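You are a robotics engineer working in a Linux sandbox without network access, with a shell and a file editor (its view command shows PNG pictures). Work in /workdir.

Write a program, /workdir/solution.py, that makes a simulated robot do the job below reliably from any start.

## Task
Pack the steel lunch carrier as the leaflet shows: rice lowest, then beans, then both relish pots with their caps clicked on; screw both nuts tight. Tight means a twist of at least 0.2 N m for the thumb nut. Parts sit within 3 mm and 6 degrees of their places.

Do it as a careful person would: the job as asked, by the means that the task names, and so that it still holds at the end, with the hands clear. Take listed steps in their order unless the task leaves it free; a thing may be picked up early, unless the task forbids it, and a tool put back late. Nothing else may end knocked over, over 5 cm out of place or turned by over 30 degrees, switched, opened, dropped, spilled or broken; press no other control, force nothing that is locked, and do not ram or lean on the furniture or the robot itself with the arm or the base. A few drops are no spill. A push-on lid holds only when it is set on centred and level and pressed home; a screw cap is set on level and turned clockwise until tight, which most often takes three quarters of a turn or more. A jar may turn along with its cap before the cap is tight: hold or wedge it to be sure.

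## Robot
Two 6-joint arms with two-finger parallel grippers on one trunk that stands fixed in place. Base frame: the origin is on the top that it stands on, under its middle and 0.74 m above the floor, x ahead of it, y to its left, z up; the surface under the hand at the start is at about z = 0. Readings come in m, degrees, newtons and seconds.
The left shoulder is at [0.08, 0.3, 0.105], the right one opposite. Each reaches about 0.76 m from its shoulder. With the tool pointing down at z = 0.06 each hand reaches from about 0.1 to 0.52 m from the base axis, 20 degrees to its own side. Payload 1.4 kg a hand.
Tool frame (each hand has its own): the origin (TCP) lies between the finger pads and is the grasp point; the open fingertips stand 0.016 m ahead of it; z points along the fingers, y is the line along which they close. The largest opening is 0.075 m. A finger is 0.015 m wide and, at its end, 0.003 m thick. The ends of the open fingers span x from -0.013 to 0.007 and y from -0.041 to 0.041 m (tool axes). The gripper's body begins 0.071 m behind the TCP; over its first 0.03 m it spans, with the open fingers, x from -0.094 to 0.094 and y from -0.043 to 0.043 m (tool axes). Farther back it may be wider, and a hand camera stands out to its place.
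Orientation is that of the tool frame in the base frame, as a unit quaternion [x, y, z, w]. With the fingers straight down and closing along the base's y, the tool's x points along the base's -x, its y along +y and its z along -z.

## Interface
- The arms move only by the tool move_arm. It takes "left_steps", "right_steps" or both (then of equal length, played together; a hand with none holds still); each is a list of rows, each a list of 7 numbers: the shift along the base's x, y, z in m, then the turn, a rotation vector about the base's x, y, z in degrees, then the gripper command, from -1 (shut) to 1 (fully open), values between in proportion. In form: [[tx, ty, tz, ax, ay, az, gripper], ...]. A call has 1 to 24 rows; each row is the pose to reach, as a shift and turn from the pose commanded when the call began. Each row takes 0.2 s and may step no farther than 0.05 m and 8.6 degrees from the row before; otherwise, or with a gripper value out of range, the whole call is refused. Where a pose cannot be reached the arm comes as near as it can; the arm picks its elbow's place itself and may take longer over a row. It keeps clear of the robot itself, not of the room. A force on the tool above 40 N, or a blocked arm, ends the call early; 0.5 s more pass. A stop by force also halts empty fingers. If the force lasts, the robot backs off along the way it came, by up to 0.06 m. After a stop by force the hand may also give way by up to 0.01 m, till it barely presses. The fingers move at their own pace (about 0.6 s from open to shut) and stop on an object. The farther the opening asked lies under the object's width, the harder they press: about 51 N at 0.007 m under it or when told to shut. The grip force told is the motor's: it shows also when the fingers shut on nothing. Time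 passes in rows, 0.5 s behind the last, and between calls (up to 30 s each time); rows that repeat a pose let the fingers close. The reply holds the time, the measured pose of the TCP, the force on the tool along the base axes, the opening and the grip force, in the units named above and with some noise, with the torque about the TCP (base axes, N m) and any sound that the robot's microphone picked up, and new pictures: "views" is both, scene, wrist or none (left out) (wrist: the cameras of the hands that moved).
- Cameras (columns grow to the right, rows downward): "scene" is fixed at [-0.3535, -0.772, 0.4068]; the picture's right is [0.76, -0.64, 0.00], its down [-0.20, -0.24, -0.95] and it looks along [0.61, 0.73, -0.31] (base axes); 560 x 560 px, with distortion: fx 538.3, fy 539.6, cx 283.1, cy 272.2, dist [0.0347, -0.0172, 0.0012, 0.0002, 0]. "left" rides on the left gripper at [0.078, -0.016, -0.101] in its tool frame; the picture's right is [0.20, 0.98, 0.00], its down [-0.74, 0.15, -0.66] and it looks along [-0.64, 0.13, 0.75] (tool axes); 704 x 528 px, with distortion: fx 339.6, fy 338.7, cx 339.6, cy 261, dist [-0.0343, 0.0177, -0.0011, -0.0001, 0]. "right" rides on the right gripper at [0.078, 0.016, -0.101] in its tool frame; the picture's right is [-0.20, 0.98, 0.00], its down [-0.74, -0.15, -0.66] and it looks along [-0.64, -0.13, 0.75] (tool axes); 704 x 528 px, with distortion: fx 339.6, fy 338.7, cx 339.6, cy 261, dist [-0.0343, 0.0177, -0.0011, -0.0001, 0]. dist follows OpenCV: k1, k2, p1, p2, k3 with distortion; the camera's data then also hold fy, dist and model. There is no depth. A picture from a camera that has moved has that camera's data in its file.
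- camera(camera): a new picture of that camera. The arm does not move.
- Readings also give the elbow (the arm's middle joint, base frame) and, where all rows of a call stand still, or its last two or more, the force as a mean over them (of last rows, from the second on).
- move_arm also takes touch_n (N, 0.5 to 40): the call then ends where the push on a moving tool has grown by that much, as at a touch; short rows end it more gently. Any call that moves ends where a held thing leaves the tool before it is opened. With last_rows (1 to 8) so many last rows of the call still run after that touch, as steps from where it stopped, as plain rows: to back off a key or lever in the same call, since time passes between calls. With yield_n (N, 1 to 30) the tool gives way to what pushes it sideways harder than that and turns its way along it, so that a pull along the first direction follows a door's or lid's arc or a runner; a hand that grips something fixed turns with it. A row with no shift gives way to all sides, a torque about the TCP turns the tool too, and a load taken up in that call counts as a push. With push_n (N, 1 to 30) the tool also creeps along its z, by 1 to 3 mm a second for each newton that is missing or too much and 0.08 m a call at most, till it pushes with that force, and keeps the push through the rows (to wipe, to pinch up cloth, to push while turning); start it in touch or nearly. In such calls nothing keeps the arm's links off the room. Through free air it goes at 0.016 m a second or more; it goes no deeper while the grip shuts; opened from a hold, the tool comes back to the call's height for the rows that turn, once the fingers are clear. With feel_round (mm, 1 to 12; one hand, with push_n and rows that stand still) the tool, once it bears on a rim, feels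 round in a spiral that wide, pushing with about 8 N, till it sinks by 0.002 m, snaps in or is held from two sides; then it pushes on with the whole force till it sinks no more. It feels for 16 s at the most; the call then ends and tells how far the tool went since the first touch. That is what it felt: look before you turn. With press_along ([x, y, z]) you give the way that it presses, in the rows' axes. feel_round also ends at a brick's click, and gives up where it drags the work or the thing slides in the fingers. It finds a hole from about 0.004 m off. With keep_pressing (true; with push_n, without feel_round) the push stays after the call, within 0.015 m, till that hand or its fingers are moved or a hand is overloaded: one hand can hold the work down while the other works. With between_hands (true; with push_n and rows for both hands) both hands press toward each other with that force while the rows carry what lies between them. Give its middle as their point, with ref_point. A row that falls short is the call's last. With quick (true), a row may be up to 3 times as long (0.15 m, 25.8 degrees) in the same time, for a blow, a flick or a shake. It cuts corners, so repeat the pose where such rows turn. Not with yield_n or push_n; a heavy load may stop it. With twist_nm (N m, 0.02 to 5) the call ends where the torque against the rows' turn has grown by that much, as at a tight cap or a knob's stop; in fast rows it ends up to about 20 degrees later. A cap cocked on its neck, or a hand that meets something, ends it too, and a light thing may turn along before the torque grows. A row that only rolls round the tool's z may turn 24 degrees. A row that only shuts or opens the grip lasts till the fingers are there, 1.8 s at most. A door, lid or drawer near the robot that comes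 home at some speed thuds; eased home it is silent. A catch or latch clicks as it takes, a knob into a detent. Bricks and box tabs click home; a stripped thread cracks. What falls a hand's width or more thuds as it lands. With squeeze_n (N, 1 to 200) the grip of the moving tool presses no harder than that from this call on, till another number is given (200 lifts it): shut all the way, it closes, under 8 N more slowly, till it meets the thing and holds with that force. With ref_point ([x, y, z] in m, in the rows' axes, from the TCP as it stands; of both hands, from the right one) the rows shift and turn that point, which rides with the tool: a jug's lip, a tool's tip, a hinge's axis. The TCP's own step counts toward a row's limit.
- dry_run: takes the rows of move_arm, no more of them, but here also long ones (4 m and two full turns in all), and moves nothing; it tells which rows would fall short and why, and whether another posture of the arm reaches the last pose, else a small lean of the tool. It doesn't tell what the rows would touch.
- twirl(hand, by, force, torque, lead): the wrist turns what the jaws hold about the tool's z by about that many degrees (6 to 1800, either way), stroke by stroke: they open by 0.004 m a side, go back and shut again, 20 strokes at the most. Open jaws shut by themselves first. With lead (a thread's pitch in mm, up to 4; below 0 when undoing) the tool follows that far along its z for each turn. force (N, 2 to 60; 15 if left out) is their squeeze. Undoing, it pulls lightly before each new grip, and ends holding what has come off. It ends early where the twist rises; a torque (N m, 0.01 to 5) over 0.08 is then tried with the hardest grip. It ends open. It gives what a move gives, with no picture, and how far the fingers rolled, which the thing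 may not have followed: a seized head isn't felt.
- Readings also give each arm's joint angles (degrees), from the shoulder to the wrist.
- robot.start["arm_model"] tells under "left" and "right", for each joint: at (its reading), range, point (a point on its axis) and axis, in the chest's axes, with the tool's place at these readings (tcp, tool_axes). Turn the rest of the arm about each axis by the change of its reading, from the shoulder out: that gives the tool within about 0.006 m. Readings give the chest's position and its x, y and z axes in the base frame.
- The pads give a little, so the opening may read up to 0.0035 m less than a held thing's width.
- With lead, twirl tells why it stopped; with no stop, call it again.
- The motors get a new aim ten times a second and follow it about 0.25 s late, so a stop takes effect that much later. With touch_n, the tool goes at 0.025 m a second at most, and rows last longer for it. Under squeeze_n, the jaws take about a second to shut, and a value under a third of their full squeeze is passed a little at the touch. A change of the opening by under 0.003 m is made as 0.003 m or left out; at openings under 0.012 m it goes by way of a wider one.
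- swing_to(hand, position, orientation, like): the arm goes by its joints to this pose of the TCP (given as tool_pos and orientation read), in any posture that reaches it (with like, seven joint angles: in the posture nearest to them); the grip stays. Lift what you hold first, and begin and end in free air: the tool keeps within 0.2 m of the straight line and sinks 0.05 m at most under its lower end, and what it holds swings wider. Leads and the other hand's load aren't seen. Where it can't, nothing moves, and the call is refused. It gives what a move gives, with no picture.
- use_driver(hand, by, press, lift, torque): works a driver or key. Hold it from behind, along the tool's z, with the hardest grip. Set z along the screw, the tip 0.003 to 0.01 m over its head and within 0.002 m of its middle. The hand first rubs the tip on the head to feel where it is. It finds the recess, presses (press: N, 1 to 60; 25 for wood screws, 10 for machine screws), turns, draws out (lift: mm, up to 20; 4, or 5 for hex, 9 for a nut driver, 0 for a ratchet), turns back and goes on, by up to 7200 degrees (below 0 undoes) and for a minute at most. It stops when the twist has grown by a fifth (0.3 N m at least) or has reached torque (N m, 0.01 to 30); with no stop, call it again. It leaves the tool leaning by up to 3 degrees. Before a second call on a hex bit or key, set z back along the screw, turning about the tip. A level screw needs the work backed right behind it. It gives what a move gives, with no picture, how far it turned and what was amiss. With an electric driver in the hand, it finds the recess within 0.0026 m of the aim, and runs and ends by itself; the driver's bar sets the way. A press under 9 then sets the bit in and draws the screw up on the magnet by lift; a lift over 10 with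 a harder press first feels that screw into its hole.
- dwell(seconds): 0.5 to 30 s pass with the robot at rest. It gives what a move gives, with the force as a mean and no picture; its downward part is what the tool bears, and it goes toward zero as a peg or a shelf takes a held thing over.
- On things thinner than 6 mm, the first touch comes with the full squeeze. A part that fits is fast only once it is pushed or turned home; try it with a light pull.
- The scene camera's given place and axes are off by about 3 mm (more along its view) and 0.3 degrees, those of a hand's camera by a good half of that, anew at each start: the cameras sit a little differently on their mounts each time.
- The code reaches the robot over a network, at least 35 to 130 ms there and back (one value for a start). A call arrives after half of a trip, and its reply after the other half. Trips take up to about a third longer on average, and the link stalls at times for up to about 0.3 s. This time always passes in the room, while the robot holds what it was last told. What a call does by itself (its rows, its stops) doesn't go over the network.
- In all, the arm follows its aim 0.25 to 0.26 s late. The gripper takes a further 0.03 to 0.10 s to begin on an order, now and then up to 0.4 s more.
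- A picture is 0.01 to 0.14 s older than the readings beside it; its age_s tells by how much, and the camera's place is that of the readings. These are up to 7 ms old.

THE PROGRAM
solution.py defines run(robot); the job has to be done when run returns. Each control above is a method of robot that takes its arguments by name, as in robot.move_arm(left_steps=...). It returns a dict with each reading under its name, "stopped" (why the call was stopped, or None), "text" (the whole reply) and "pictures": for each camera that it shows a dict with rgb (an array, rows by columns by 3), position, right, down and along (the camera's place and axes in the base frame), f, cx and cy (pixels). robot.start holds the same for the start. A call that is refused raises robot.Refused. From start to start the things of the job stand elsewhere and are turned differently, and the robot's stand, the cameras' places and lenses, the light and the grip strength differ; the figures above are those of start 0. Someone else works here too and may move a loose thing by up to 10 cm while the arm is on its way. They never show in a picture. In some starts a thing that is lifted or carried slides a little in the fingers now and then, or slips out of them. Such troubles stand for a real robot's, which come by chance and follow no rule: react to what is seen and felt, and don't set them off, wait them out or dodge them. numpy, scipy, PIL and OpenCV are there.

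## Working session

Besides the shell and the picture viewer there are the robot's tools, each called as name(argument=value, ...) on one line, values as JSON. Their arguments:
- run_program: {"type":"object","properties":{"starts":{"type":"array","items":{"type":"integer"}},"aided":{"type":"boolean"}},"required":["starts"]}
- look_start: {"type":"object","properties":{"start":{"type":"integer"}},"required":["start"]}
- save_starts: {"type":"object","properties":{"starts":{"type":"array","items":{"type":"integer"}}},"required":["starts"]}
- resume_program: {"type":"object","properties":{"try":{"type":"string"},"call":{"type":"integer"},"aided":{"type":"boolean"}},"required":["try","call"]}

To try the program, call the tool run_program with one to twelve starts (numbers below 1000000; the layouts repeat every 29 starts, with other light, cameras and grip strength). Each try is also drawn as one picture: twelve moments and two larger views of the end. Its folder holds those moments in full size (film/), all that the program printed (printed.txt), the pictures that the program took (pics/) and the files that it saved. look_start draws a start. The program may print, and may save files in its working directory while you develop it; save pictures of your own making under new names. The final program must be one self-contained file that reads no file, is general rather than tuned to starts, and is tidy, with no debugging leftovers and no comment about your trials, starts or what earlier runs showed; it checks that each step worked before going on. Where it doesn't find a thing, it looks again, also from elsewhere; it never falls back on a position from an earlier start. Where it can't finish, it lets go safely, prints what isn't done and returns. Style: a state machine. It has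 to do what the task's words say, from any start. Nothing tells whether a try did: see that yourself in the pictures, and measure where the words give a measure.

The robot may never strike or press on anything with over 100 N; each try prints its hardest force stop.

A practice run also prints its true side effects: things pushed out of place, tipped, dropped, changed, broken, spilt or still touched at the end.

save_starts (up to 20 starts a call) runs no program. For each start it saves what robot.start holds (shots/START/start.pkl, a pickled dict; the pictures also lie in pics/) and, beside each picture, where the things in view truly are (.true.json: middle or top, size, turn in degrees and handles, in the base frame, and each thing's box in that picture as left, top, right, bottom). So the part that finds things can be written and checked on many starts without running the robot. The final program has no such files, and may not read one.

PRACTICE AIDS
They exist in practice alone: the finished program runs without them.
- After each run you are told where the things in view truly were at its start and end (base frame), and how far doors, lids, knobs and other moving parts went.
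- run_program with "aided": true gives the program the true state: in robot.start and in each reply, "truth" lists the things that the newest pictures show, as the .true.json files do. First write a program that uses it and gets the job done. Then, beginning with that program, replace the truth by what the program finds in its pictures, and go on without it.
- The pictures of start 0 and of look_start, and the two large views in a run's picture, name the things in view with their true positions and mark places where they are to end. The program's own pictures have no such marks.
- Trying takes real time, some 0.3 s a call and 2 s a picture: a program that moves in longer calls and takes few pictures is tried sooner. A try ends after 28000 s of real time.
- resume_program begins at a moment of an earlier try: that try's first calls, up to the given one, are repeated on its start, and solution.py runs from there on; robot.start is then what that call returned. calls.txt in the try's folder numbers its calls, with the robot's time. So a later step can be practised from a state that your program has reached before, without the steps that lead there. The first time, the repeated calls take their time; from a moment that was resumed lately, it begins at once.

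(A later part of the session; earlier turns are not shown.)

```bash
cd /workdir/dev && cat src/a_geometry.py src/b_shapes.py
```

```text
import copy
import functools
import itertools
import re
from dataclasses import dataclass, replace

import cv2
import numpy as np
from scipy.spatial import ConvexHull
from scipy.spatial.transform import Rotation

DEG = np.pi / 180
X, Y, Z = np.eye(3)


# ---------------------------------------------------------------- rigid motions

def vec(*values):
    return np.array(values, float)


def norm(v):
    return np.linalg.norm(v, axis=-1)


def unit(v):
    return v / (norm(v)[..., None] + 1e-12)


def wrap(angle, period=360.0):
    return (angle + period / 2) % period - period / 2


def rotation(rotvec):
    return cv2.Rodrigues(np.asarray(rotvec, float))[0]


def rotvec(matrix):
    skew = vec(matrix[2, 1] - matrix[1, 2], matrix[0, 2] - matrix[2, 0], matrix[1, 0] - matrix[0, 1]) / 2
    angle = np.arctan2(norm(skew), (np.trace(matrix) - 1) / 2)
    return unit(skew) * angle if angle < 3 else cv2.Rodrigues(np.ascontiguousarray(matrix))[0].ravel()


def pose(position=(0, 0, 0), axes=np.eye(3)):
    T = np.eye(4)
    T[:3, :3], T[:3, 3] = axes, position
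    return T


def tidy_pose(position, axes):
    u, _, vt = np.linalg.svd(np.array(axes, float))
    return pose(position, u @ vt)


def upright(position, yaw=0.0):
    return pose(position, rotation(Z * yaw * DEG))


def inverse(T):
    return pose(-T[:3, 3] @ T[:3, :3], T[:3, :3].T)


def place(T, points):
    return np.asarray(points) @ T[:3, :3].T + T[:3, 3]


def shifted(T, shift):
    return pose(T[:3, 3] + shift, T[:3, :3])


def raised(T, height):
    return shifted(T, Z * height)


def nudged(T, twist):
    """T shifted by twist[:3] and turned about its own origin by twist[3:], along the outer axes."""
    return pose(T[:3, 3] + twist[:3], rotation(twist[3:]) @ T[:3, :3])


def between(A, B):
    """The twist that nudges A onto B."""
    return np.r_[B[:3, 3] - A[:3, 3], rotvec(B[:3, :3] @ A[:3, :3].T)]


def turned_about(point, rotvec_):
    R = rotation(rotvec_)
    return pose(point - R @ point, R)


def yaw_of(T):
    return np.arctan2(T[1, 0], T[0, 0]) / DEG


def tilt_of(T):
    return np.arccos(np.clip(T[2, 2], -1, 1)) / DEG


def heading(v):
    return np.arctan2(v[1], v[0]) / DEG


def picture_pose(picture):
    return tidy_pose(vec(*picture["position"]) * 1000, np.transpose([picture[axis] for axis in ("right", "down", "along")]))


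def read_pose(reply, side):
    return pose(vec(*reply[side + "_tool_pos"]) * 1000, Rotation.from_quat(reply[side + "_orientation"]).as_matrix())


def hand_pose(position, yaw=0.0, pitch=0.0):
    """Fingers down, the camera looking toward yaw; pitch swings the fingers that way too."""
    return pose(position, rotation(Z * yaw * DEG) @ rotation(Y * (180 - pitch) * DEG))


# ---------------------------------------------------------------- arm kinematics

class Chain:
    """One arm's joints, and the calibration that turns motor readings into true poses.

    The calibration holds six joint offsets, a shift and a turn of the arm's foot,
    and a shift and a turn of the camera on its mount.
    """

    SPREAD = np.r_[vec(.7, .5, .5, 6, 3, 3) * DEG, 25, 12, 12, vec(.3, .3, .1) * DEG, .5, .5, .5, vec(.2, .2, .2) * DEG]
    FOOT_PITCH = -0.55 * DEG

    def __init__(self, start, side):
        model = start["arm_model"][side]
        self.real = [i for i, (low, high) in enumerate(model["range"]) if high > low]
        chest = vec(*start["chest position"])
        self.at = np.array(model["at"])[self.real] * DEG
        self.low, self.high = np.array(model["range"])[self.real].T * DEG
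        self.points = (np.array(model["point"])[self.real] + chest) * 1000
        self.axes = unit(np.array(model["axis"])[self.real])
        self.tool = tidy_pose((chest + model["tcp"]) * 1000, np.transpose(model["tool_axes"]))
        self.foot = self.points[0] * vec(1, 1, 0)
        self.mount = inverse(self.tool) @ picture_pose(start["pictures"][side])
        self.calibration = np.zeros(18)

    @staticmethod
    def bend(q):
        """How the joints give under the arm's own weight."""
        return vec(0, 0.3 * np.sin(q[1]), 0.55, 1.25 * np.sin(q[1:4].sum()), 0.95 * np.cos(q[4]), 0) * DEG

    def forward(self, q, true=True):
        """The tool's pose, with the joints' axes and a point on each."""
        T = np.eye(4)
        if true:
            q = q + self.bend(q) + self.calibration[:6]
            T = shifted(turned_about(self.foot, self.calibration[9:12] + Y * self.FOOT_PITCH), self.calibration[6:9])
        axes, points = self.axes.copy(), self.points.copy()
        for i in range(6):
            axes[i], points[i] = T[:3, :3] @ axes[i], place(T, points[i])
            T = T @ turned_about(self.points[i], self.axes[i] * (q[i] - self.at[i]))
        return T @ self.tool, axes, points

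    def tool_pose(self, q, true=True):
        return self.forward(q, true)[0]

    @staticmethod
    def jacobian(point, axes, points):
        return np.r_[np.cross(axes, point - points).T, axes.T]

    def solve(self, goal, q, true=True):
        """Joint angles for a tool pose, heedless of the limits; None where it is out of reach."""
        weight = vec(1, 1, 1, 200, 200, 200)
        for _ in range(30):
            T, axes, points = self.forward(q, true)
            error = between(T, goal) * weight
            if norm(error) < 0.01:
                return q
            J = self.jacobian(T[:3, 3], axes, points) * weight[:, None]
            step = np.linalg.solve(J.T @ J + np.eye(6), J.T @ error)
            q = q + step / max(1, np.abs(step).max() / 0.5)
        return None

    def margin(self, q):
        """Degrees left to the nearest joint limit."""
        return -np.inf if q is None else min((q - self.low).min(), (self.high - q).min()) / DEG

    @property
    def camera_on_tool(self):
        return nudged(self.mount, self.calibration[12:])

    def camera_pose(self, q):
        return self.tool_pose(q) @ self.camera_on_tool

    def camera_jacobian(self, q):
        """How the calibration nudges the camera."""
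        T, axes, points = self.forward(q)
        eye = place(T, self.mount[:3, 3])
        J = np.zeros((6, 18))
        J[:, :6] = self.jacobian(eye, axes, points)
        J[:3, 6:9] = np.eye(3)
        J[:, 9:12] = self.jacobian(eye, np.eye(3), self.foot)
        J[:3, 12:15] = J[3:, 15:] = T[:3, :3]
        return J


# ---------------------------------------------------------------- outlines
# An outline has a row for each sample: point, tangent, the way it faces, tone and tube radius.
# The inside lies left of the tangent; the tone is the colour step from outside to inside.

ANY = vec(0, 0, 0)
BRIGHT = unit(vec(1, 1, 1))
STEEL = unit(vec(1, 0, 0.6))
WHITE = unit(vec(0.5, 0.3, 1))
ORANGE = unit(vec(1, -0.7, -0.9))
RED = unit(vec(0.6, -1, -0.4))
BLUE = unit(vec(-1, -0.2, 0.7))
BLACK = unit(vec(0, -1, -0.3))
NEAR, FAR = (1, 0), (-1, 0)


def samples(points, tangents, tone, swell=0.0, facing=ANY):
    columns = [np.broadcast_to(column, (len(points), 3)) for column in (points, tangents, facing, tone)]
    return np.column_stack(columns + [np.full(len(points), float(swell))])


def ring(radius, z, tone, count, facing=(0, 0), x=0.0, y=0.0, swell=0.0, arc=(0, 360)):
    """A level circle, seen where the way given by facing (outward, upward) points toward the eye."""
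    angles = (arc[0] + (np.arange(count) + 0.5) / count * (arc[1] - arc[0])) * DEG
    out = np.c_[np.cos(angles), np.sin(angles), np.zeros(count)]
    return samples(vec(x, y, z) + radius * out, np.cross(Z, out), tone, swell, facing[0] * out + facing[1] * Z)


def line(a, b, tone, count, swell=0.0, facing=ANY):
    a, b = vec(*a), vec(*b)
    return samples(a + (b - a) * (np.arange(count)[:, None] + 0.5) / count, unit(b - a), tone, swell, facing)


def shaft(a, b, radius, tone, count):
    return np.vstack([line(a, b, tone, count, radius), line(b, a, tone, count, radius)])


def join(*outlines):
    return np.vstack(outlines)


def moved(outline, T):
    return np.c_[place(T, outline[:, :3]), outline[:, 3:6] @ T[:3, :3].T, outline[:, 6:9] @ T[:3, :3].T, outline[:, 9:]]


def lens(half_width, half_height, z, swell, count):
    """An upright ellipse in the plane of x and z, with a round edge."""
    cos, sin = (f((np.arange(count) + 0.5) / count * 2 * np.pi)[:, None] for f in (np.cos, np.sin))
    across, up = X * (half_width - swell), Z * (half_height - swell)
    face = samples(Z * z + across * cos + up * sin, unit(up * cos - across * sin), ANY, swell, -Y)
    return join(face, moved(face, upright((0, 0, 0), 180)))


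def drum(radius, bottom, top, tone, count, x=0.0, y=0.0):
    """The silhouette of an upright cylinder, seen from above."""
    return join(ring(radius, bottom, tone, count, NEAR, x, y), ring(radius, top, tone, count, FAR, x, y),
                shaft((x, y, bottom), (x, y, top), radius, tone, int(count * (top - bottom) / (6 * radius)) + 1))


def box(xs, ys, zs):
    return np.array(list(itertools.product(xs, ys, zs)), float)


def plate(half_length, half_width, corner, middle, tone, spacing):
    """The top edge of a flat plate with round corners."""
    pieces = []
    for quarter, (along, across) in enumerate([(half_length, half_width), (half_width, half_length)] * 2):
        side = line((corner - along, -across, 0), (along - corner, -across, 0), tone, round(2 * along / spacing))
        bend = ring(corner, 0, tone, round(1.6 * corner / spacing), x=along - corner, y=corner - across, arc=(-90, 0))
        points, tangents = (join(side, bend)[:, i:i + 3] @ rotation(Z * quarter * np.pi / 2).T for i in (0, 3))
        pieces.append(samples(points + middle, tangents, tone))
    return join(*pieces)


# ---------------------------------------------------------------- the parts
# Each stands on its origin; x runs along its ears, rods, holes or flat side.

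@dataclass(eq=False)
class Part:
    """A kind of thing. Its round body hides what lies behind; after a turn by period it looks the same.

    The foot holds outlines that show only while it is lifted; unseen holds beads that have no outline;
    screens are boxes, as middle and half size, in its other pieces that hide things.
    """

    name: str
    outline: np.ndarray
    radius: float = 0.0
    height: float = 0.0
    period: float = 0.0
    hollow: bool = False
    least: float = 0.55
    foot: tuple = ()
    unseen: tuple = ()
    screens: tuple = ()

    def beads(self):
        """Small balls along its edges, as rows of middle and radius."""
        beads = np.vstack([np.c_[self.outline[:, :3], np.abs(self.outline[:, 12])], *self.unseen])
        return beads[beads[:, 3] < 10]

    def planes(self):
        """Planes that enclose it."""
        normals = unit(np.vstack([ring(1, 0, ANY, 24, arc=(-7.5, 352.5))[:, :3], Z, -Z]))
        reach = (self.outline[:, :3] @ normals.T + np.abs(self.outline[:, 12:])).max(0)
        return np.c_[normals, -np.r_[reach[:-1], 0]]


SIDES = (-1, 1)
ROD_X, ROD_TOP = 64.0, 168.0
PLATE_TOP = 6.0
SOCKET_X, SOCKET_Y, SOCKET_TOP = 30.0, 71.8, 45.4
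RIM_RADIUS = 49.1
EAR_BOTTOM = 27.0
SEAT_X, SEAT_TOP = 22.5, 3.0
TIER, LID_SEAT, CAP_SEAT, BAR_SEAT = 48.0, 35.0, 17.6, 150.0
THREAD_START, NUT_SEAT, THREAD_LEAD = 162.0, 155.8, 1.0
BOARD_TOP = 8.0


RIM = join(ring(RIM_RADIUS, 44.5, STEEL, 80, swell=1.2), ring(RIM_RADIUS, 44.5, -WHITE, 80, swell=-1.2))
EARS = join(*[join(ring(7.8, 38.9, ANY, 20, FAR, side * ROD_X, arc=(-50 - 90 * side, 230 - 90 * side)),
                   ring(7.8, EAR_BOTTOM, ANY, 20, NEAR, side * ROD_X, arc=(-50 - 90 * side, 230 - 90 * side)),
                   ring(3.72, 38.9, -BRIGHT, 18, x=side * ROD_X)) for side in SIDES])


def tin_part(name, band):
    outline = join(ring(49.33, 44.5, ANY, 80, (-1, 0.1), swell=0.87), ring(48.1, 44.9, ANY, 80, (1, -0.1)), EARS,
                   ring(50.15, 6.9, band, 40, (1, -0.15)), ring(50.15, 18.8, -band, 40, (1, -0.15)),
                   ring(47.7, 2.2, ANY, 40, (1, -0.3), swell=2.5), shaft((0, 0, 20), (0, 0, 42), 50, ANY, 5))
    return Part(name, outline, 47.3, 44.5, 180, hollow=True, least=0.5,
                screens=[((side * ROD_X, 0, 33), (5.2, 5.2, 5.4)) for side in SIDES])


def cutlery_part(name, tone, head):
    neck = [line((side * 3.2, 0, 82), (side * 3.2, 0, 96), ANY, 4) for side in SIDES]
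    handle = join(shaft((0, 0, 44), (0, 0, 74), 4.8, tone, 14), ring(3.6, 76.4, tone, 16, FAR, swell=1))
    return Part(name, join(handle, *neck, head), period=180,
                foot=(shaft((0, 0, 3), (0, 0, 44), 4.8, ANY, 10), ring(4.8, 0, ANY, 24, NEAR)),
                unseen=[(0, 0, z, 4.8) for z in range(5, 44, 6)])


RICE = tin_part("rice tin", unit(vec(1, 0.3, -1)))
BEANS = tin_part("bean tin", RED)
RELISH = tin_part("relish tin", unit(vec(-0.3, -1, 0.7)))
TINS = (RICE, BEANS, RELISH)
LID = Part("lid", join(ring(52.13, 11.9, STEEL, 80), ring(44.4, 11.9, ANY, 60), drum(8.9, 0.8, 10.4, -BRIGHT, 20)),
           51.3, 11.3, hollow=True)
POT = Part("relish pot", join(ring(13.8, 24.5, RED, 36), ring(19, 0, WHITE, 36, NEAR), shaft((0, 0, 0), (0, 0, 17), 19, WHITE, 5),
                              ring(19, 17.6, WHITE, 36, (1, 0.4)), ring(16.3, 23.4, WHITE, 36, (-1, -0.4))), 15, 22)
CAP = Part("cap", drum(18.9, 0, 8.7, ORANGE, 44), 18, 8)
NUT = Part("thumb nut", join(drum(12.7, 4, 16, BLACK, 36), ring(2.9, 16, -BRIGHT, 14)), 11, 15, least=0.45)
GRIP_ENDS = join(*[ring(5.1, z, BLACK, count, (0, 1), swell=1.58, arc=arc)
                   for z, count, arc in ((16.5, 6, (-85, -25)), (16.5, 6, (25, 85)), (-16.5, 8, (110, 250)))])
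HALF_BAR = join(moved(GRIP_ENDS, pose((0, 0, 39.3), rotation(Y * 90 * DEG))), line((-16, 0, 39.3), (16, 0, 39.3), BLACK, 8, 6.67),
                ring(3.59, 5.1, ANY, 18, x=ROD_X), ring(2.58, 5.1, ANY, 12, (1, -0.5), x=26),
                shaft((26, 0, 18), (26, 0, 29), 3, ANY, 3), line((-75, 10.1, 0), (75, 10.1, 0), ANY, 14, facing=Y - Z))
ON_ITS_SIDE = pose(Z * 10.5, rotation(X * 95.7 * DEG))
BAR = Part("carrying bar", join(plate(75, 10.1, 0, (0, 0, 5.1), ANY, 5.3), HALF_BAR, moved(HALF_BAR, upright((0, 0, 0), 180))),
           period=180, unseen=[(side * 26, 0, z, 3.5) for side in SIDES for z in range(8, 40, 4)],
           screens=[((0, 0, 2.5), (74.5, 9.6, 2.2)), ((0, 0, 39.3), (16, 4.5, 4.5)),
                    *[((side * 26, 0, 23), (1.6, 1.6, 16)) for side in SIDES]])
SPOON = cutlery_part("spoon", RED, lens(15, 22.6, 118.5, 1.1, 32))
FORK = cutlery_part("fork", BLUE, join(line((-10, 0, 108.4), (10, 0, 108.4), ANY, 6), *[
    join(shaft((side * 9.8, 0, 99), (side * 9.8, 0, 137), 1.3, ANY, 8), line((side * 4, 0, 98.3), (side * 10, 0, 98.3), ANY, 3))
    for side in SIDES]))
CUTLERY = (SPOON, FORK)
BLOCK_EDGES = join(*[plate(41, 15.5, 0, Z * z, ANY, 8) for z in (5, 30)])[:, :3]
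FRAME = Part("frame", join(plate(80, 70.5, 20.7, (0, 14.1, 5.1), ANY, 6.1), *[
    join(drum(8.06, 5.1, SOCKET_TOP, tone, 16, side * SOCKET_X, SOCKET_Y),
         ring(5.16, SOCKET_TOP, -BRIGHT, 14, x=side * SOCKET_X, y=SOCKET_Y),
         shaft((side * ROD_X, 0, 6), (side * ROD_X, 0, 126), 2.95, ANY, 20),
         shaft((side * ROD_X, 0, 126), (side * ROD_X, 0, 155), 2.95, ANY, 12),
         shaft((side * ROD_X, 0, 157), (side * ROD_X, 0, ROD_TOP - 1), 2.8, ANY, 4))
    for side, tone in zip(SIDES, (RED, BLUE))]), period=360)


# ---------------------------------------------------------------- the hand

def hand_bodies(width):
    """Corners of the convex pieces of the hand that its own camera sees."""
    bodies = [box((-98, 6), (-49, 49), (-100, -69)), box((-98, 14), (-26, 26), (-100, -68))]
    levels = [box((back, 7.5), (0, thick), (z,)) for z, back, thick in
              ((15, -7, 2), (-14, -35, 6.5), (-33, -59, 15.5), (-48, -96, 24), (-70, -98, 25))]
    for side, piece in itertools.product(SIDES, zip(levels, levels[1:])):
        bodies.append((np.vstack(piece) + Y * width / 2) * vec(1, side, 1))
    return bodies


@functools.cache
def hand_hulls(width, camera_y):
    """The bounding planes of all pieces of the hand, its wrist and its camera."""
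    mount = [box((-76, -12), (-32, 32), (-190, -100)), box((64, 92), (camera_y - 14, camera_y + 14), (-117, -86)),
             np.vstack([box((-14,), (-10, 10), (-126, -104)), box((66,), (camera_y - 9, camera_y + 9), (-120, -100))])]
    return [np.unique(ConvexHull(corners).equations.round(4), axis=0) for corners in hand_bodies(width) + mount]


def finger_outline(width, camera_side):
    pieces = []
    for side in SIDES:
        edges = [((6.4, 7.0, -9.1), (6.2, 3.0, 13.9), 10), ((6.5, 20.9, -44.1), (6.4, 8.0, -13.1), 20),
                 ((-11.4, -0.2, 7.9), (-47.7, 2.1, -32.1), 22), ((4.4, 0.9, 17.3), (4.4, 0.3, 17.3), 3),
                 ((4.4, 26.5, -57.1), (4.4, 26.4, -52.1), 6) if side == camera_side else
                 ((5.4, 24.1, -65.1), (5.4, 24.0, -51.1), 12)]
        for a, b, count in edges:
            ends = [(vec(*end) + Y * width / 2) * vec(1, side, 1) for end in (a, b)]
            pieces.append(line(*ends[::side], -BRIGHT, count))
    return join(*pieces)
```

```bash
cd /workdir/dev && cat src/c_vision.py
```

```text
# ---------------------------------------------------------------- pictures

class View:
    """One picture of a hand camera, with the arm's joints when it was taken."""

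    def __init__(self, picture, chain, q, width):
        rgb = picture["rgb"].astype(np.float32)
        self.image = cv2.GaussianBlur(rgb / max(np.percentile(rgb, 90), 30.0), (0, 0), 0.8).astype(np.float32)
        self.focal = vec(picture["f"], picture.get("fy", picture["f"]))
        self.middle = vec(picture["cx"], picture["cy"])
        self.dist = vec(*picture.get("dist", np.zeros(5)))
        self.chain, self.q, self.width = chain, q, width
        self.slack, self.anchor, self.spread = np.zeros(6), np.zeros(6), VIEW_SLACK
        self.blockers = []
        self.update()
        self.clear = np.zeros(rgb.shape[:2], np.uint8)
        self.clear[5:-5, 5:-5] = 1

    def update(self):
        self.pose = nudged(self.chain.camera_pose(self.q), self.slack)
        self.eye = self.pose[:3, 3]

    @property
    def tool(self):
        return self.pose @ inverse(self.chain.camera_on_tool)

    def project(self, points):
        local = (points - self.eye) @ self.pose[:3, :3]
        depth = np.maximum(local[..., 2], 1.0)
        x, y = local[..., 0] / depth, local[..., 1] / depth
        k1, k2, p1, p2, _ = self.dist
        r2 = np.minimum(x * x + y * y, 4.0)
        gain = 1 + r2 * (k1 + r2 * k2)
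        return np.stack([x * gain + 2 * p1 * x * y + p2 * (r2 + 2 * x * x),
                         y * gain + 2 * p2 * x * y + p1 * (r2 + 2 * y * y)], -1) * self.focal + self.middle

    def hide(self, corners, margin=5):
        """Disregard what lies behind the convex body with these corners."""
        hull = cv2.convexHull(np.clip(self.project(corners), -5000, 5000).astype(np.int32))
        cv2.fillConvexPoly(self.clear, hull, 0)
        cv2.polylines(self.clear, [hull], True, 0, 2 * margin)

    def hide_hand(self):
        for corners in hand_bodies(self.width):
            self.hide(place(self.tool, corners))
        return self

    def lookup(self, table, pixels):
        rows, columns = self.clear.shape
        return table[np.clip(pixels[..., 1] + 0.5, 0, rows - 1).astype(int),
                     np.clip(pixels[..., 0] + 0.5, 0, columns - 1).astype(int)]

    def unblocked(self, points):
        hidden = np.zeros(len(points), bool)
        for thing in self.blockers:
            hidden |= thing.hides(self.eye, points)
        return ~hidden

    def trace(self, outline, T, shifts=0.0):
        """An outline's points at pose T, their pixels, the outward normals there, and which are in sight."""
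        points = place(T, outline[:, 0:3]) + shifts
        ray = points - self.eye
        outward = np.cross(ray, outline[:, 3:6] @ T[:3, :3].T)
        gap, swell = norm(outward), outline[:, 12]
        bulge = swell / np.sqrt(np.maximum(1 - (swell / (gap + 1e-9)) ** 2, 0.1))
        outward = unit(outward)
        points = points + outward * bulge[..., None]
        pixels = self.project(points)
        along = unit(self.project(points + outline[:, 3:6] @ T[:3, :3].T * 0.1) - pixels)
        normals = along[..., ::-1] * vec(-1, 1)
        facing = outline[:, 6:9] @ T[:3, :3].T
        seen = (self.lookup(self.clear, pixels) > 0) & ((facing * ray).sum(-1) <= -swell * norm(facing))
        return points, pixels, normals, seen & (gap > 0.15 * norm(ray))

    def measure(self, outline, T, reach):
        """Seek each edge within reach pixels: the points, how far outward the edges lie, their normals and weights."""
        points, pixels, normals, seen = self.trace(outline, T)
        seen &= self.unblocked(points)
        points, pixels, normals, tone = points[seen], pixels[seen], normals[seen], outline[seen, 9:12]
        if not len(points):
            return points, np.zeros(0), normals, np.zeros(0)
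        steps = np.arange(-reach - 1.5, reach + 1.6, 0.5)
        profile = 0
        for aside in (-1.2, 0, 1.2):
            where = (pixels + aside * normals[:, ::-1] * vec(1, -1))[:, None] + normals[:, None] * steps[:, None]
            profile = profile + cv2.remap(self.image, where.astype(np.float32), None, cv2.INTER_LINEAR,
                                          borderMode=cv2.BORDER_REPLICATE) / 3
        steps, strength = steps[2:-2], toned(profile[:, :-4] - profile[:, 4:], tone[:, None])
        left, middle, right = strength[:, :-2], strength[:, 1:-1], strength[:, 2:]
        merit = middle * (middle > left) * (middle >= right) * np.exp(-(steps[1:-1] / reach) ** 2)
        best = (np.arange(len(points)), merit.argmax(1))
        left, middle, right = left[best], middle[best], right[best]
        offsets = steps[1:-1][best[1]] + np.clip((right - left) / (4 * np.maximum(2 * middle - left - right, 1e-6)), -1, 1)
        return points, offsets, normals, np.clip((middle - 0.02) / 0.06, 0, 1) * (merit[best] > 0)


def toned(difference, tone):
    """How well a colour step from outside to inside agrees with a tone; without a tone any step counts."""
    return np.where(norm(tone) > 0, (difference * tone).sum(-1), norm(difference))


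# ---------------------------------------------------------------- finding and fitting things

def leeway(aside, up, tilt, turn):
    return vec(aside, aside, up, tilt * DEG, tilt * DEG, turn * DEG)


STANDING = leeway(100, 0.3, 0.1, 10)
FALLEN = leeway(100, 8, 10, 10)
VIEW_SLACK = leeway(0.25, 0.25, 0.08, 0.08)


class Thing:
    """A part at a pose; spread tells how far a fit may shift it from the expected pose, and turn it about its pivot."""

    def __init__(self, part, T, spread=STANDING):
        self.part, self.outline = part, part.outline
        self.expect(T, spread)

    def expect(self, T, spread, pivot=(0, 0, 0)):
        self.pose, self.expected, self.spread, self.pivot = T, T, spread, pose(pivot)

    @property
    def strain(self):
        return between(self.expected @ self.pivot, self.pose @ self.pivot)

    @property
    def at(self):
        return self.pose[:3, 3]

    def hides(self, eye, points):
        """Which points it keeps from the eye; into a hollow body the eye sees from above."""
        radius, height = self.part.radius, self.part.height
        eye, points = (place(inverse(self.pose), p) for p in (eye, points))
        rays = points - eye
        top, bottom = ((z - eye[2]) / (rays[:, 2] + 1e-9) for z in (height, 0))
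        enters, leaves = np.clip(np.sort([top, bottom], axis=0), 0, 1)
        nearest = np.clip(-rays[:, :2] @ eye[:2] / (norm(rays[:, :2]) ** 2 + 1e-9), enters, leaves)
        through = (leaves > enters) & (norm(eye[:2] + nearest[:, None] * rays[:, :2]) < radius)
        inside = (norm(points[:, :2]) < 0.9 * radius) & (points[:, 2] > 0) & (norm(eye[:2] + top[:, None] * rays[:, :2]) < radius)
        hidden = through & ~(inside & self.part.hollow)
        for middle, half in self.part.screens:
            enters, leaves = np.sort([(vec(*middle) + side * vec(*half) - eye) / (rays + 1e-9) for side in SIDES], axis=0)
            hidden |= np.maximum(enters.max(1), 0) < np.minimum(leaves.min(1), 1)
        return hidden


def match(views, outline, T, shifts, blur):
    """For each shift of pose T: how much of the outline shows within blur mm in the pictures, from -1 to 1."""
    total = count = 0
    for view in views:
        points, pixels, normals, seen = view.trace(outline, T, shifts[:, None])
        across = normals * (blur * view.focal[0] / norm(points - view.eye))[..., None]
        inside, outside = (view.lookup(view.image, pixels + side * across) for side in SIDES)
        step = toned(inside - outside, outline[:, 9:12]) / (0.05 + 0.03 * (inside + outside).sum(-1))
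        total, count = total + (np.clip(step, -1, 1) * seen).sum(1), count + seen.sum(1)
    return total / np.maximum(count, 0.5 * len(outline))


def search(views, outline, around, reach, pitch, yaws=(0,), apart=20, most=1):
    """The best poses, level with the pose around and within reach of it, each with its match."""
    xs, ys = (np.arange(-(r // pitch), r // pitch + 1) * pitch for r in np.broadcast_to(reach, 2))
    shifts = np.array([(x, y, 0.0) for x in xs for y in ys])
    poses = [nudged(around, vec(0, 0, 0, 0, 0, yaw * DEG)) for yaw in yaws]
    blocks = np.array_split(shifts, 1 + len(shifts) * len(outline) // 100000)
    scores = np.array([np.concatenate([match(views, outline, T, block, 0.7 * pitch) for block in blocks]) for T in poses])
    found = []
    while len(found) < most and scores.max() > 0:
        turn, shift = np.unravel_index(scores.argmax(), scores.shape)
        found.append((shifted(poses[turn], shifts[shift]), scores[turn, shift]))
        scores[:, norm(shifts - shifts[shift]) < apart] = 0
    return found


def edge_terms(view, thing, reach):
    """Edge offsets in pixels, their weights, and how nudging the thing and the camera moves the outline."""
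    points, offsets, normals, weights = view.measure(thing.outline, thing.pose, reach)
    pixels = view.project(points)
    slope = np.stack([((view.project(points + 0.1 * axis) - pixels) * normals).sum(-1) for axis in np.eye(3)], -1) / 0.1
    pivot = (thing.pose @ thing.pivot)[:3, 3]
    return offsets, weights, np.c_[slope, np.cross(points - pivot, slope), -slope, -np.cross(points - view.eye, slope)]


def adjust(sightings, reaches=(6, 4, 3, 2, 2), chains=()):
    """Fit the things of all (view, thing) pairs to their edges, and with them these arms' calibration."""
    views = list(dict.fromkeys(view for view, _ in sightings))
    things = list(dict.fromkeys(thing for _, thing in sightings))
    owners = views + things + list(chains)
    spreads = [owner.spread for owner in views + things] + [chain.SPREAD for chain in chains]
    ends = np.cumsum([len(spread) for spread in spreads])
    slots = {owner: np.arange(end - len(spread), end) for owner, spread, end in zip(owners, spreads, ends)}
    stiffness = np.concatenate(spreads) ** -2.0
    for reach in reaches:
        strain = np.concatenate([view.slack - view.anchor for view in views] + [thing.strain for thing in things]
                                + [chain.calibration for chain in chains])
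        mounts = {view: view.chain.camera_jacobian(view.q) for view in views if view.chain in chains}
        terms = []
        for view, thing in sightings:
            offsets, weights, J = edge_terms(view, thing, reach)
            index = np.r_[slots[thing], slots[view]]
            if view in mounts:
                J, index = np.c_[J, J[:, 6:] @ mounts[view]], np.r_[index, slots[view.chain]]
            terms.append((offsets, weights, J, index))
        step = np.zeros(len(strain))
        for scale in reach * vec(1, 0.5, 0.25, 0.2):
            H, g = np.diag(stiffness), -stiffness * strain
            for offsets, weights, J, index in terms:
                weighted = J.T * weights / (1 + ((offsets - J @ step[index]) / scale) ** 2) ** 2
                H[np.ix_(index, index)] += weighted @ J
                g[index] += weighted @ offsets
            step = np.linalg.solve(H, g)
        for chain in chains:
            chain.calibration = chain.calibration + step[slots[chain]]
        for thing in things:
            thing.pose = nudged(thing.pose @ thing.pivot, step[slots[thing]]) @ inverse(thing.pivot)
        for view in views:
            view.slack = view.slack + step[slots[view]]
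            view.update()


def fit(views, thing, reaches=(6, 4, 3, 2, 2)):
    adjust([(view, thing) for view in views], reaches)
    return support(views, thing)


def tally(views, thing):
    """How many samples of a thing's outline lie on edges, and how many are in sight."""
    hits = [weights * (np.abs(offsets) < 1) for _, offsets, _, weights in
            (view.measure(thing.outline, thing.pose, 3) for view in views)]
    return sum(map(np.sum, hits)), sum(map(len, hits))


def support(views, thing):
    """The share of a thing's outline in sight that lies on edges."""
    hits, count = tally(views, thing)
    return hits / max(count, 0.3 * len(thing.outline))


def find_mount(view):
    """Set a chain's camera mount from where the open fingers show in its picture."""
    chain = view.chain
    outline = finger_outline(view.width, np.sign(chain.mount[1, 3]))
    fingers = Thing(Part("fingers", outline), view.tool, leeway(3, 3, 0.25, 0.25))
    if fit([view], fingers, (16, 12, 8, 5, 3, 2)) > 0.5:
        chain.mount = inverse(fingers.pose) @ view.pose
    view.slack = np.zeros(6)
    view.update()


def fit_alone(view, thing, reaches):
    """Fit a thing to a view whose own pose is settled."""
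    settled = copy.copy(view)
    settled.anchor, settled.spread = view.slack, VIEW_SLACK / 100
    return fit([settled], thing, reaches)
```

```bash
cd /workdir/dev && cat src/d_arm.py src/e_survey.py
```

```text
# ---------------------------------------------------------------- moving an arm

class Trouble(Exception):
    """A step did not work."""


class Lost(Trouble):
    """The step's thing is not where it was thought to be."""


class Strayed(Trouble):
    """A thing beside the step's thing is not where it was thought to be."""


class CarrierLost(Trouble):
    """The carrier is not where it was thought to be."""


class Stuck(Trouble):
    """The load does not go into its place."""


class Arm:
    """Moves a hand through true poses, making up for the joints' friction and give.

    The trim is what the last picture showed the calibration to be off by, there. The joints are
    springs, so the hand exerts a force (to bear a load or to press) by being aimed beside its pose.
    """

    DRAG = vec(0.16, 0.22, 0.17, 0.21, 0.18, 0.17) * DEG
    PLAY = vec(0.12, 0, 0, 0, 0, 0) * DEG
    STIFFNESS = vec(80, 80, 80, 10, 10, 10) * 1000
    RAMP = 1.2 * DEG
    OPEN = 75.0
    BERTHS = (vec(12, 10, 52, 0), vec(6, 5, 30, 0), vec(2, 2, 5, 0))
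    ELBOW_STOP = 154.0
    POST = np.array([(0, 0, z, 26) for z in range(0, 300, 20)])
    UPPER_ARM = np.array([(14, up, 48) for up in (3, 15, 28)] + [(5, up, 47) for up in range(45, 265, 20)])
    HAND_BALLS = np.array([(-37, 2, -127, 36), (70, 21, -115, 14), (57, 8, -129, 9)] + [
        (x, side * y, z, radius) for side in SIDES
        for x, y, z, radius in ((-3, 51, -70, 4), (-54, 36, -72, 18), (-81, 45, -83, 7), (-3, 30, -11, 1))])

    def __init__(self, robot, side):
        self.robot, self.side = robot, side
        self.chain = Chain(robot.start, side)
        self.q, self.heard = self.chain.at, ""
        self.read(robot.start)
        self.opening = self.OPEN
        self.sag, self.trim = np.zeros(6), np.eye(4)
        self.force, self.force_point = np.zeros(3), np.zeros(3)
        self.load, self.hold, self.hold_quality, self.widths = None, np.eye(4), 1.0, (0, 0)
        self.take_stand()

    def read(self, reply):
        joints = vec(*reply[self.side + "_joint angles"])[self.chain.real] * DEG
        exact = self.chain.solve(read_pose(reply, self.side), joints, true=False)
        self.motors = joints if exact is None else exact
        self.q = np.clip(self.q, self.motors - self.PLAY, self.motors + self.PLAY)
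        self.width = reply[self.side + "_width"] * 1000
        self.twist = reply[self.side + "_torque"][2]
        self.heard += reply.get("heard", "")
        self.reply = reply

    def take_stand(self, command=None):
        """Go on from this commanded pose, or else from the measured one."""
        self.command = self.chain.tool_pose(self.motors, true=False) if command is None else command
        self.aim, self.way, self.lean = self.q, np.zeros(6), np.zeros(6)

    @property
    def pose(self):
        return self.trim @ self.chain.tool_pose(self.q)

    def give(self, q):
        """How far the joints must be aimed beside q for the hand to exert its force."""
        T, axes, points = self.chain.forward(q)
        return self.force @ self.chain.jacobian(place(T, self.force_point), axes, points)[:3] / self.STIFFNESS

    def solve(self, T):
        """Joint angles for a pose, found from a posture that faces its wrist."""
        facing = heading(place(T, (-44, 0, -180)) - self.chain.foot)
        swing, roll = vec(facing, wrap(facing - heading(T[:3, 1]) + 90)) * np.sign(self.chain.axes[0, 2])
        return self.chain.solve(T, vec(swing, 0, 80, 70, 90, roll) * DEG)

    def margin(self, *poses):
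        return min(self.chain.margin(self.solve(T)) for T in poses)

    def leaned(self, T, margin=3.0):
        """The pose, with the fingers leaning outward as far as the joints need."""
        axis = unit(np.cross(T[:3, 3] - self.chain.foot, Z))
        leans = [nudged(T, np.r_[0, 0, 0, axis * lean * DEG]) for lean in range(0, 40, 2)]
        return next((lean for lean in leans if self.margin(lean) > margin), T)

    def eased(self, T):
        """The pose, as far outward as the robot's body needs."""
        outward = unit((T[:3, 3] - self.chain.foot) * vec(1, 1, 0))
        poses = [self.leaned(shifted(T, outward * out), 1) for out in range(0, 25, 6)]
        return next((pose_ for pose_ in poses if self.margin(pose_) > 1 and self.room(self.solve(pose_)) > 9), poses[0])

    @staticmethod
    def strides(twist, step):
        return int(max(norm(twist[:3]) / step, norm(twist[3:]) / (min(step, 24) / 4 * DEG))) + 1

    def plan(self, poses, q, step=30.0):
        """Joint angles along straight lines through the poses; None where one is out of reach."""
        path, start = [], self.chain.tool_pose(q)
        for goal in (inverse(self.trim) @ T for T in poses):
            twist = between(start, goal)
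            count = self.strides(twist, step)
            for i in range(1, count + 1):
                q = self.chain.solve(nudged(start, twist * i / count), q)
                if self.chain.margin(q) < 0.3:
                    return None
                path.append(q)
            start = goal
        return path

    def rows(self, commands):
        twists = [between(self.command, T) for T in commands]
        return {self.side + "_steps": [[*map(float, np.r_[twist[:3] / 1000, twist[3:] / DEG]), 2 * self.opening / self.OPEN - 1]
                                       for twist in twists]}

    def send(self, commands, **options):
        """Run rows; tells whether they all ran."""
        self.read(self.robot.move_arm(**self.rows(commands), **options))
        stopped = self.reply["stopped"] or ""
        short = next((text for key, text in self.reply.items() if "out of reach" in key), "")
        if stopped or short:
            self.take_stand(None if stopped else self.fallen_short([self.command, *commands], short))
        else:
            self.command = commands[-1]
        if self.load and not self.opening and ("left the tool" in stopped or not self.widths[0] <= self.width <= self.widths[1]):
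            raise Lost(f"the {self.load.part.name} is not in the fingers")
        return not (stopped or short)

    @staticmethod
    def fallen_short(commands, text):
        """The pose that stays commanded after a row has fallen short, where the robot's words tell it."""
        told = re.search(r"row (\d+):.*short by ([\d.]+) m and ([\d.]+) degrees", text)
        if not told:
            return None
        row, shortfall = int(told[1]), vec(float(told[2]) * 1000, float(told[3]) * DEG)
        back = between(commands[row], commands[row - 1]).reshape(2, 3)
        return nudged(commands[row], (unit(back) * np.minimum(shortfall, norm(back))[:, None]).ravel())

    def aimed(self, q):
        """The pose to command for these joint angles."""
        return self.chain.tool_pose(q + self.sag + self.lean + (self.DRAG + self.PLAY) * self.way, true=False)

    def play(self, path, touching=False, **options):
        """Play joint angles as rows; tells whether they all ran. In touch with something the sag is not learnt."""
        self.way, commands = self.way * touching, [self.command]
        for q in path:
            self.way = np.clip(self.way + (q - self.aim) / (0.1 * DEG), -1, 1)
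            change = self.give(q) - self.lean
            self.aim, self.lean = q, self.lean + change / max(1, np.abs(change).max() / self.RAMP)
            twist = between(commands[-1], self.aimed(q))
            count = int(max(norm(twist[:3]) / 45, norm(twist[3:]) / (8 * DEG))) + 1
            commands += [nudged(commands[-1], twist * i / count) for i in range(1, count + 1)]
        if not all(self.send(commands[first:first + 24], **options) for first in range(1, len(commands), 24)):
            return False
        if not touching:
            self.learn_sag()
        return True

    def learn_sag(self):
        """Learn from the last miss. A large sag that takes no force means that the robot has cut rows short at a limit."""
        if np.abs(self.sag).max() > DEG and norm(vec(*self.reply[self.side + "_contact_force"])) < 5:
            say('  rebase', self.sag / DEG)  #D
            self.sag = np.zeros(6)
            self.command = self.aimed(self.aim)
        error = self.aim - self.q
        self.sag = np.clip(self.sag + error * np.interp(np.abs(error) / DEG, (0.15, 0.6), (0.4, 0.9)), -2 * DEG, 2 * DEG)
        self.aim = self.q

    def move(self, *poses, step=30.0, touching=False, **options):
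        """Go along straight lines; only a move in touch with something may be stopped, and tells whether it ran."""
        path = self.plan(poses, self.aim, step)
        if path is None:
            raise Trouble(f"the {self.side} arm cannot reach there")
        return self.follow(path + path[-1:], touching, **options)

    def follow(self, path, touching=False, **options):
        ran = self.play(path, touching, **options)
        if not (ran or touching):
            raise Trouble(f"the {self.side} arm was stopped on its way")
        return ran

    def miss(self, goal, points=((0, 0, 0),)):
        """How far these points of the tool are from where the goal has them."""
        return place(self.pose, points) - place(goal, points)

    def settle(self, goal, within=0.7, points=((0, 0, 0),), tries=6):
        for _ in range(tries):
            if norm(self.miss(goal, points) * vec(1, 1, 0.6)).max() < within:
                break
            self.move(goal, step=15)

    def press(self, force, point):
        """Stay where the hand is, and exert this force at a point of the tool."""
        self.force, self.force_point = force, point
        rows = int(np.abs(self.give(self.q) - self.lean).max() / self.RAMP) + 3
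        return self.play([self.q] * rows, touching=True)

    def relax(self):
        self.press(np.zeros(3), self.force_point)

    def grip(self, opening, **options):
        self.opening = opening
        self.send([self.command] * 2, **options)

    def look(self):
        self.read(self.robot.dwell(seconds=0.5))
        picture = self.robot.camera(camera=self.side)["pictures"][self.side]
        view = View(picture, self.chain, self.q, self.width).hide_hand()
        view.slack = between(view.pose, self.trim @ view.pose)
        view.update()
        return view

    def room(self, q):
        """The gap that the robot, going by its motors, reckons between the hand and its own body."""
        T, axes, joints = self.chain.forward(q, true=False)
        balls = self.HAND_BALLS * vec(1, np.sign(self.chain.mount[1, 3]), 1, 1)
        up = unit(joints[2] - joints[1])
        upper_arm = joints[1] + self.UPPER_ARM[:, :2] @ np.array([np.cross(axes[1], up), up])
        body = np.vstack([np.c_[upper_arm, self.UPPER_ARM[:, 2]], np.r_[joints[0], 50], self.POST])
        gaps = norm(place(T, balls[:, :3])[:, None] - body[:, :3]) - balls[:, 3:] - body[:, 3]
        return min(gaps.min(), 2 * (self.ELBOW_STOP - q[2] / DEG))

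    def allows(self, T, spare):
        """Whether the robot itself would take the hand down to this pose, and this much nearer to the arm's foot."""
        q = self.solve(T)
        if self.room(q) > 20:
            return True
        stops = [*np.linspace(self.q, self.solve(self.eased(raised(T, 30))), 5)[1:], q]
        way = [self.chain.tool_pose(stop, true=False) for stop in stops]
        way.append(shifted(way[-1], spare * unit(self.chain.foot - T[:3, 3])))
        return "fall short" not in self.robot.dry_run(**self.rows(way))["text"]

    def clearance(self, T, opening, obstacles, hold=None):
        """The least gap between the obstacles and the hand at pose T, with its load if that is held at hold."""
        points = place(inverse(T), obstacles[:, :3])
        near = norm(points - vec(-10, 0, -50)) < 200
        bodies = [(points[near], planes) for planes in hand_hulls(round(opening), round(self.chain.mount[1, 3]))]
        if hold is not None:
            bodies.append((place(inverse(hold), points[near]), self.load.part.planes))
        return min(((inner @ planes[:, :3].T + planes[:, 3]).max(1) - obstacles[near, 3]).min(initial=50) for inner, planes in bodies)

    def gaps(self, T, q, obstacles):
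        """How far the hand and its load keep from the obstacles, the robot's body, the board, and a tilt that spills."""
        lowest, tilt = place(T, box((-7, 7), (-40, 40), (15,)))[:, 2].min(), 0
        if self.load:
            lowest = min(lowest, place(T @ self.hold, self.load.part.beads[:, :3])[:, 2].min())
            tilt = tilt_of(T @ self.hold) * (1 if self.load.part in (POT, *TINS) else 0.4)
        clearance = self.clearance(T, max(self.width, self.opening), obstacles, self.hold if self.load else None)
        return vec(clearance, self.room(q), lowest - BOARD_TOP, 25 - tilt)

    def swing(self, first, last):
        """Joint angles evenly between two postures."""
        poses = [self.chain.tool_pose(q) for q in np.linspace(first, last, 6)]
        count = max(self.strides(5 * between(a, b), 12) for a, b in zip(poses, poses[1:]))
        return list(np.linspace(first, last, count + 1))

    def exits(self, q, unwind, free):
        """The free ways from a posture up and outward that take this share out of the wrist's roll, each with its cost."""
        T, found = self.chain.tool_pose(q), [(0, [q])]
        outward, turn = unit((T[:3, 3] - self.chain.foot) * vec(1, 1, 0)), Z * unwind * q[5] * self.chain.axes[0, 2]
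        for out, rise in itertools.product((0, 20, 45), (15, 30, 50, 80, 110, 140, 170, 200)):
            way = T[2, 3] + rise < 290 and self.plan([self.leaned(nudged(T, np.r_[Z * rise + outward * out, turn]))], q, 12)
            if way and all(map(free, way)):
                found.append((rise + out, [q] + way))
        return found

    def travel(self, goal, obstacles):
        """Go to a pose by the shortest free way: out of the present pose, round the arm's foot, and in to the goal."""
        self.trim = np.eye(4)
        last = self.solve(goal)
        if self.chain.margin(last) < 0.3:
            raise Trouble(f"the {self.side} arm cannot reach there")
        ends = [(T, self.gaps(T, q, obstacles)) for T, q in ((self.pose, self.q), (goal, last))]

        def keeps(berth, q):
            T = self.chain.tool_pose(q)
            needed = [gaps - 2 + vec(0.3, 0.3, 1, 0.3) * max(0, norm((T - end)[:2, 3]) - 15) for end, gaps in ends]
            return (self.gaps(T, q, obstacles) >= np.min(needed + [berth], 0)).all()

        def ways(free):
            yield [self.q], [last]
            outs, backs = [], []
            for unwind in (0, 0.5):
                outs += self.exits(self.q, unwind, free)
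                backs += self.exits(last, unwind, free)
                for (_, out), (_, back) in sorted(itertools.product(outs, backs), key=lambda pair: pair[0][0] + pair[1][0]):
                    yield out, back

        for berth in self.BERTHS:
            free = functools.partial(keeps, berth)
            for out, back in ways(free):
                across = self.swing(out[-1], back[-1])
                if all(free(q) for first in range(4) for q in across[first::4]):
                    say('  narrow', berth) if berth[0] < 10 else 0  #D
                    return self.follow([q for leg in (out, across, back[::-1]) for q in leg[:0:-2][::-1]] + [last])
        raise Trouble(f"the {self.side} arm has no free way there")


# ---------------------------------------------------------------- spotting things and calibrating on them

def thinned(outline, count):
    return outline[::max(1, len(outline) // count)]


def guesses(views, part, around, reach, most, turn):
    """Poses within reach and turn of the pose around at which this part may stand."""
    if part in TINS:
        rims = search(views, RIM[::3], around, reach, 3, apart=30, most=most + 4)
        return [T for rim, _ in rims for T, _ in search(views, join(RIM[::4], EARS), rim, 2, 2, np.arange(-87, 90, 3))]
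    yaws = np.arange(-turn, turn + 1, 4) if part.period else (0,)
    return [T for T, _ in search(views, thinned(part.outline, 60), around, reach, 3, yaws, most=most + 2)]


def spot(views, part, around, reach, most=1, turn=16):
    """Standing things of this part within reach and turn of the pose around, the best supported first."""
    found = {}
    for T in guesses(views, part, around, reach, most, turn):
        thing = Thing(part, T)
        quality = fit(views, thing, (8, 6, 4, 3, 2, 2))
        if quality > part.least and all(norm(thing.at - other.at) > 18 or quality > found[other] for other in found):
            found = {other: q for other, q in found.items() if norm(thing.at - other.at) > 18} | {thing: quality}
    return sorted(found, key=found.get, reverse=True)[:most]


def spot_fallen(view, part, around, reach):
    """Things of this part that may have come to rest level, askew or (the bar) on its side, each with its support."""
    starts = guesses([view], part, around, reach, 3, 88)
    if part is BAR:
        toppled = replace(part, outline=moved(part.outline, ON_ITS_SIDE))
        starts += [T @ ON_ITS_SIDE for T in guesses([view], toppled, around, reach, 3, 180)]
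    leans = [np.r_[Z * 4, rotation(Z * way * DEG) @ X * 12 * DEG] for way in range(0, 360, 60)]
    tries = [(np.zeros(6), STANDING, 0.05)] + [(lean, FALLEN, 0) for lean in (np.zeros(6), *leans)]
    found, blockers = [], view.blockers
    for T, (lean, spread, bonus) in itertools.product(starts, tries):
        thing = Thing(part, nudged(T, lean), spread)
        view.blockers = [*blockers, thing]
        quality = fit_alone(view, thing, (12, 9, 6, 4, 3, 2, 2))
        if -3 < place(thing.pose, part.beads[:, :3])[:, 2].min() < 25:
            found.append((quality + bonus, thing))
    view.blockers = blockers
    return found


def sifted(views, things, stock):
    """The things that all pictures support best: no two at one place, and no more of a part than its stock."""
    kept, quality = [], {thing: support(views, thing) for thing in things}
    for thing in sorted(things, key=quality.get, reverse=True):
        wanted = sum(other.part is thing.part for other in kept) < stock[thing.part]
        if wanted and quality[thing] > 0.6 * thing.part.least and all(norm(thing.at - other.at) > 20 for other in kept):
            kept.append(thing)
    return kept


def tin_likeness(views, tin):
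    """How much a tin looks like the rice, bean and relish tin, by its filling and by its band."""
    band = ring(50.2, 13, ANY, 60, NEAR)
    filling = place(tin.pose, join(*[ring(radius, 33, ANY, radius) for radius in (10, 20, 30)])[:, :3])
    inside, outside = [np.ones((1, 3))], [np.ones((1, 3))]
    for view in views:
        points, pixels, _, seen = view.trace(band, tin.pose)
        seen &= (unit(view.eye - points) * (band[:, 6:9] @ tin.pose[:3, :3].T)).sum(-1) > 0.2
        outside.append(view.lookup(view.image, pixels[seen & view.unblocked(points)]))
        pixels = view.project(filling[~tin.hides(view.eye, filling)])
        inside.append(view.lookup(view.image, pixels[view.lookup(view.clear, pixels) > 0]))
    red = np.median(unit(np.vstack(inside)) @ (X - Y))
    blue = np.median(unit(np.vstack(outside)) @ (Z - X))
    return dict(zip(TINS, (0.0, red - 0.22, blue - 0.1)))


def by_its_ears(view, T):
    """A tin's pose, turned where its ears clearly show elsewhere, and how well they show."""
    options = []
    for turn in range(-84, 90, 6):
        ears = Thing(Part("ears", EARS), T @ upright((0, 0, 0), turn), leeway(0.5, 0.3, 0.2, 3))
        options.append((fit_alone(view, ears, (8, 6, 4, 3, 2, 2)), ears.pose if turn else T, turn))
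    say('   ears', [(round(float(q), 2), t) for q, _, t in options if q > 0.25 or not t])  #D
    quality, T, _ = max(options, key=lambda option: option[0] + 0.15 * (option[2] == 0))
    return T, quality


def first_sight(view, part, around, reach, most):
    """Things of this part in an uncalibrated arm's picture; the wrist's offset is tried out, then fitted."""
    chain, trials = view.chain, []
    for offset in (0, -3, 3, -6, 6, -9, 9):
        chain.calibration = np.eye(18)[3] * offset * DEG
        view.update()
        found = search([view], thinned(part.outline, 50), around, reach, 3.5, apart=40, most=most)
        trials.append((sum(score for _, score in found), chain.calibration, found))
    _, chain.calibration, found = max(trials, key=lambda trial: trial[0])
    view.update()
    things = [Thing(part, T) for T, score in found if score > 0.5 * found[0][1]]
    calibrate([view], things, (12, 10, 8, 6, 4, 3, 2), 0)
    return [thing for thing in things if support([view], thing) > part.least]


def line_up(view, things):
    """Shift a new view so that the known things fall on their images."""
    shifts = np.array([(x, y, 0.0) for x in range(-21, 22, 3) for y in range(-21, 22, 3)])
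    scores = sum(match([view], thinned(thing.outline, 60), thing.pose, shifts, 2.5) for thing in things)
    if np.max(scores) > 0.4:
        view.slack[:3] -= shifts[np.argmax(scores)]
        view.update()


def calibrate(views, things, reaches=(3, 2, 2), least=0.45):
    """Fit the arms' calibration and the things to all pictures in which these show where they are thought to be."""
    sightings = [(view, thing) for view in views for thing in things if support([view], thing) >= least]
    if sightings:
        adjust(sightings, reaches, list(dict.fromkeys(view.chain for view, _ in sightings)))
    for view in views:
        view.update()
```

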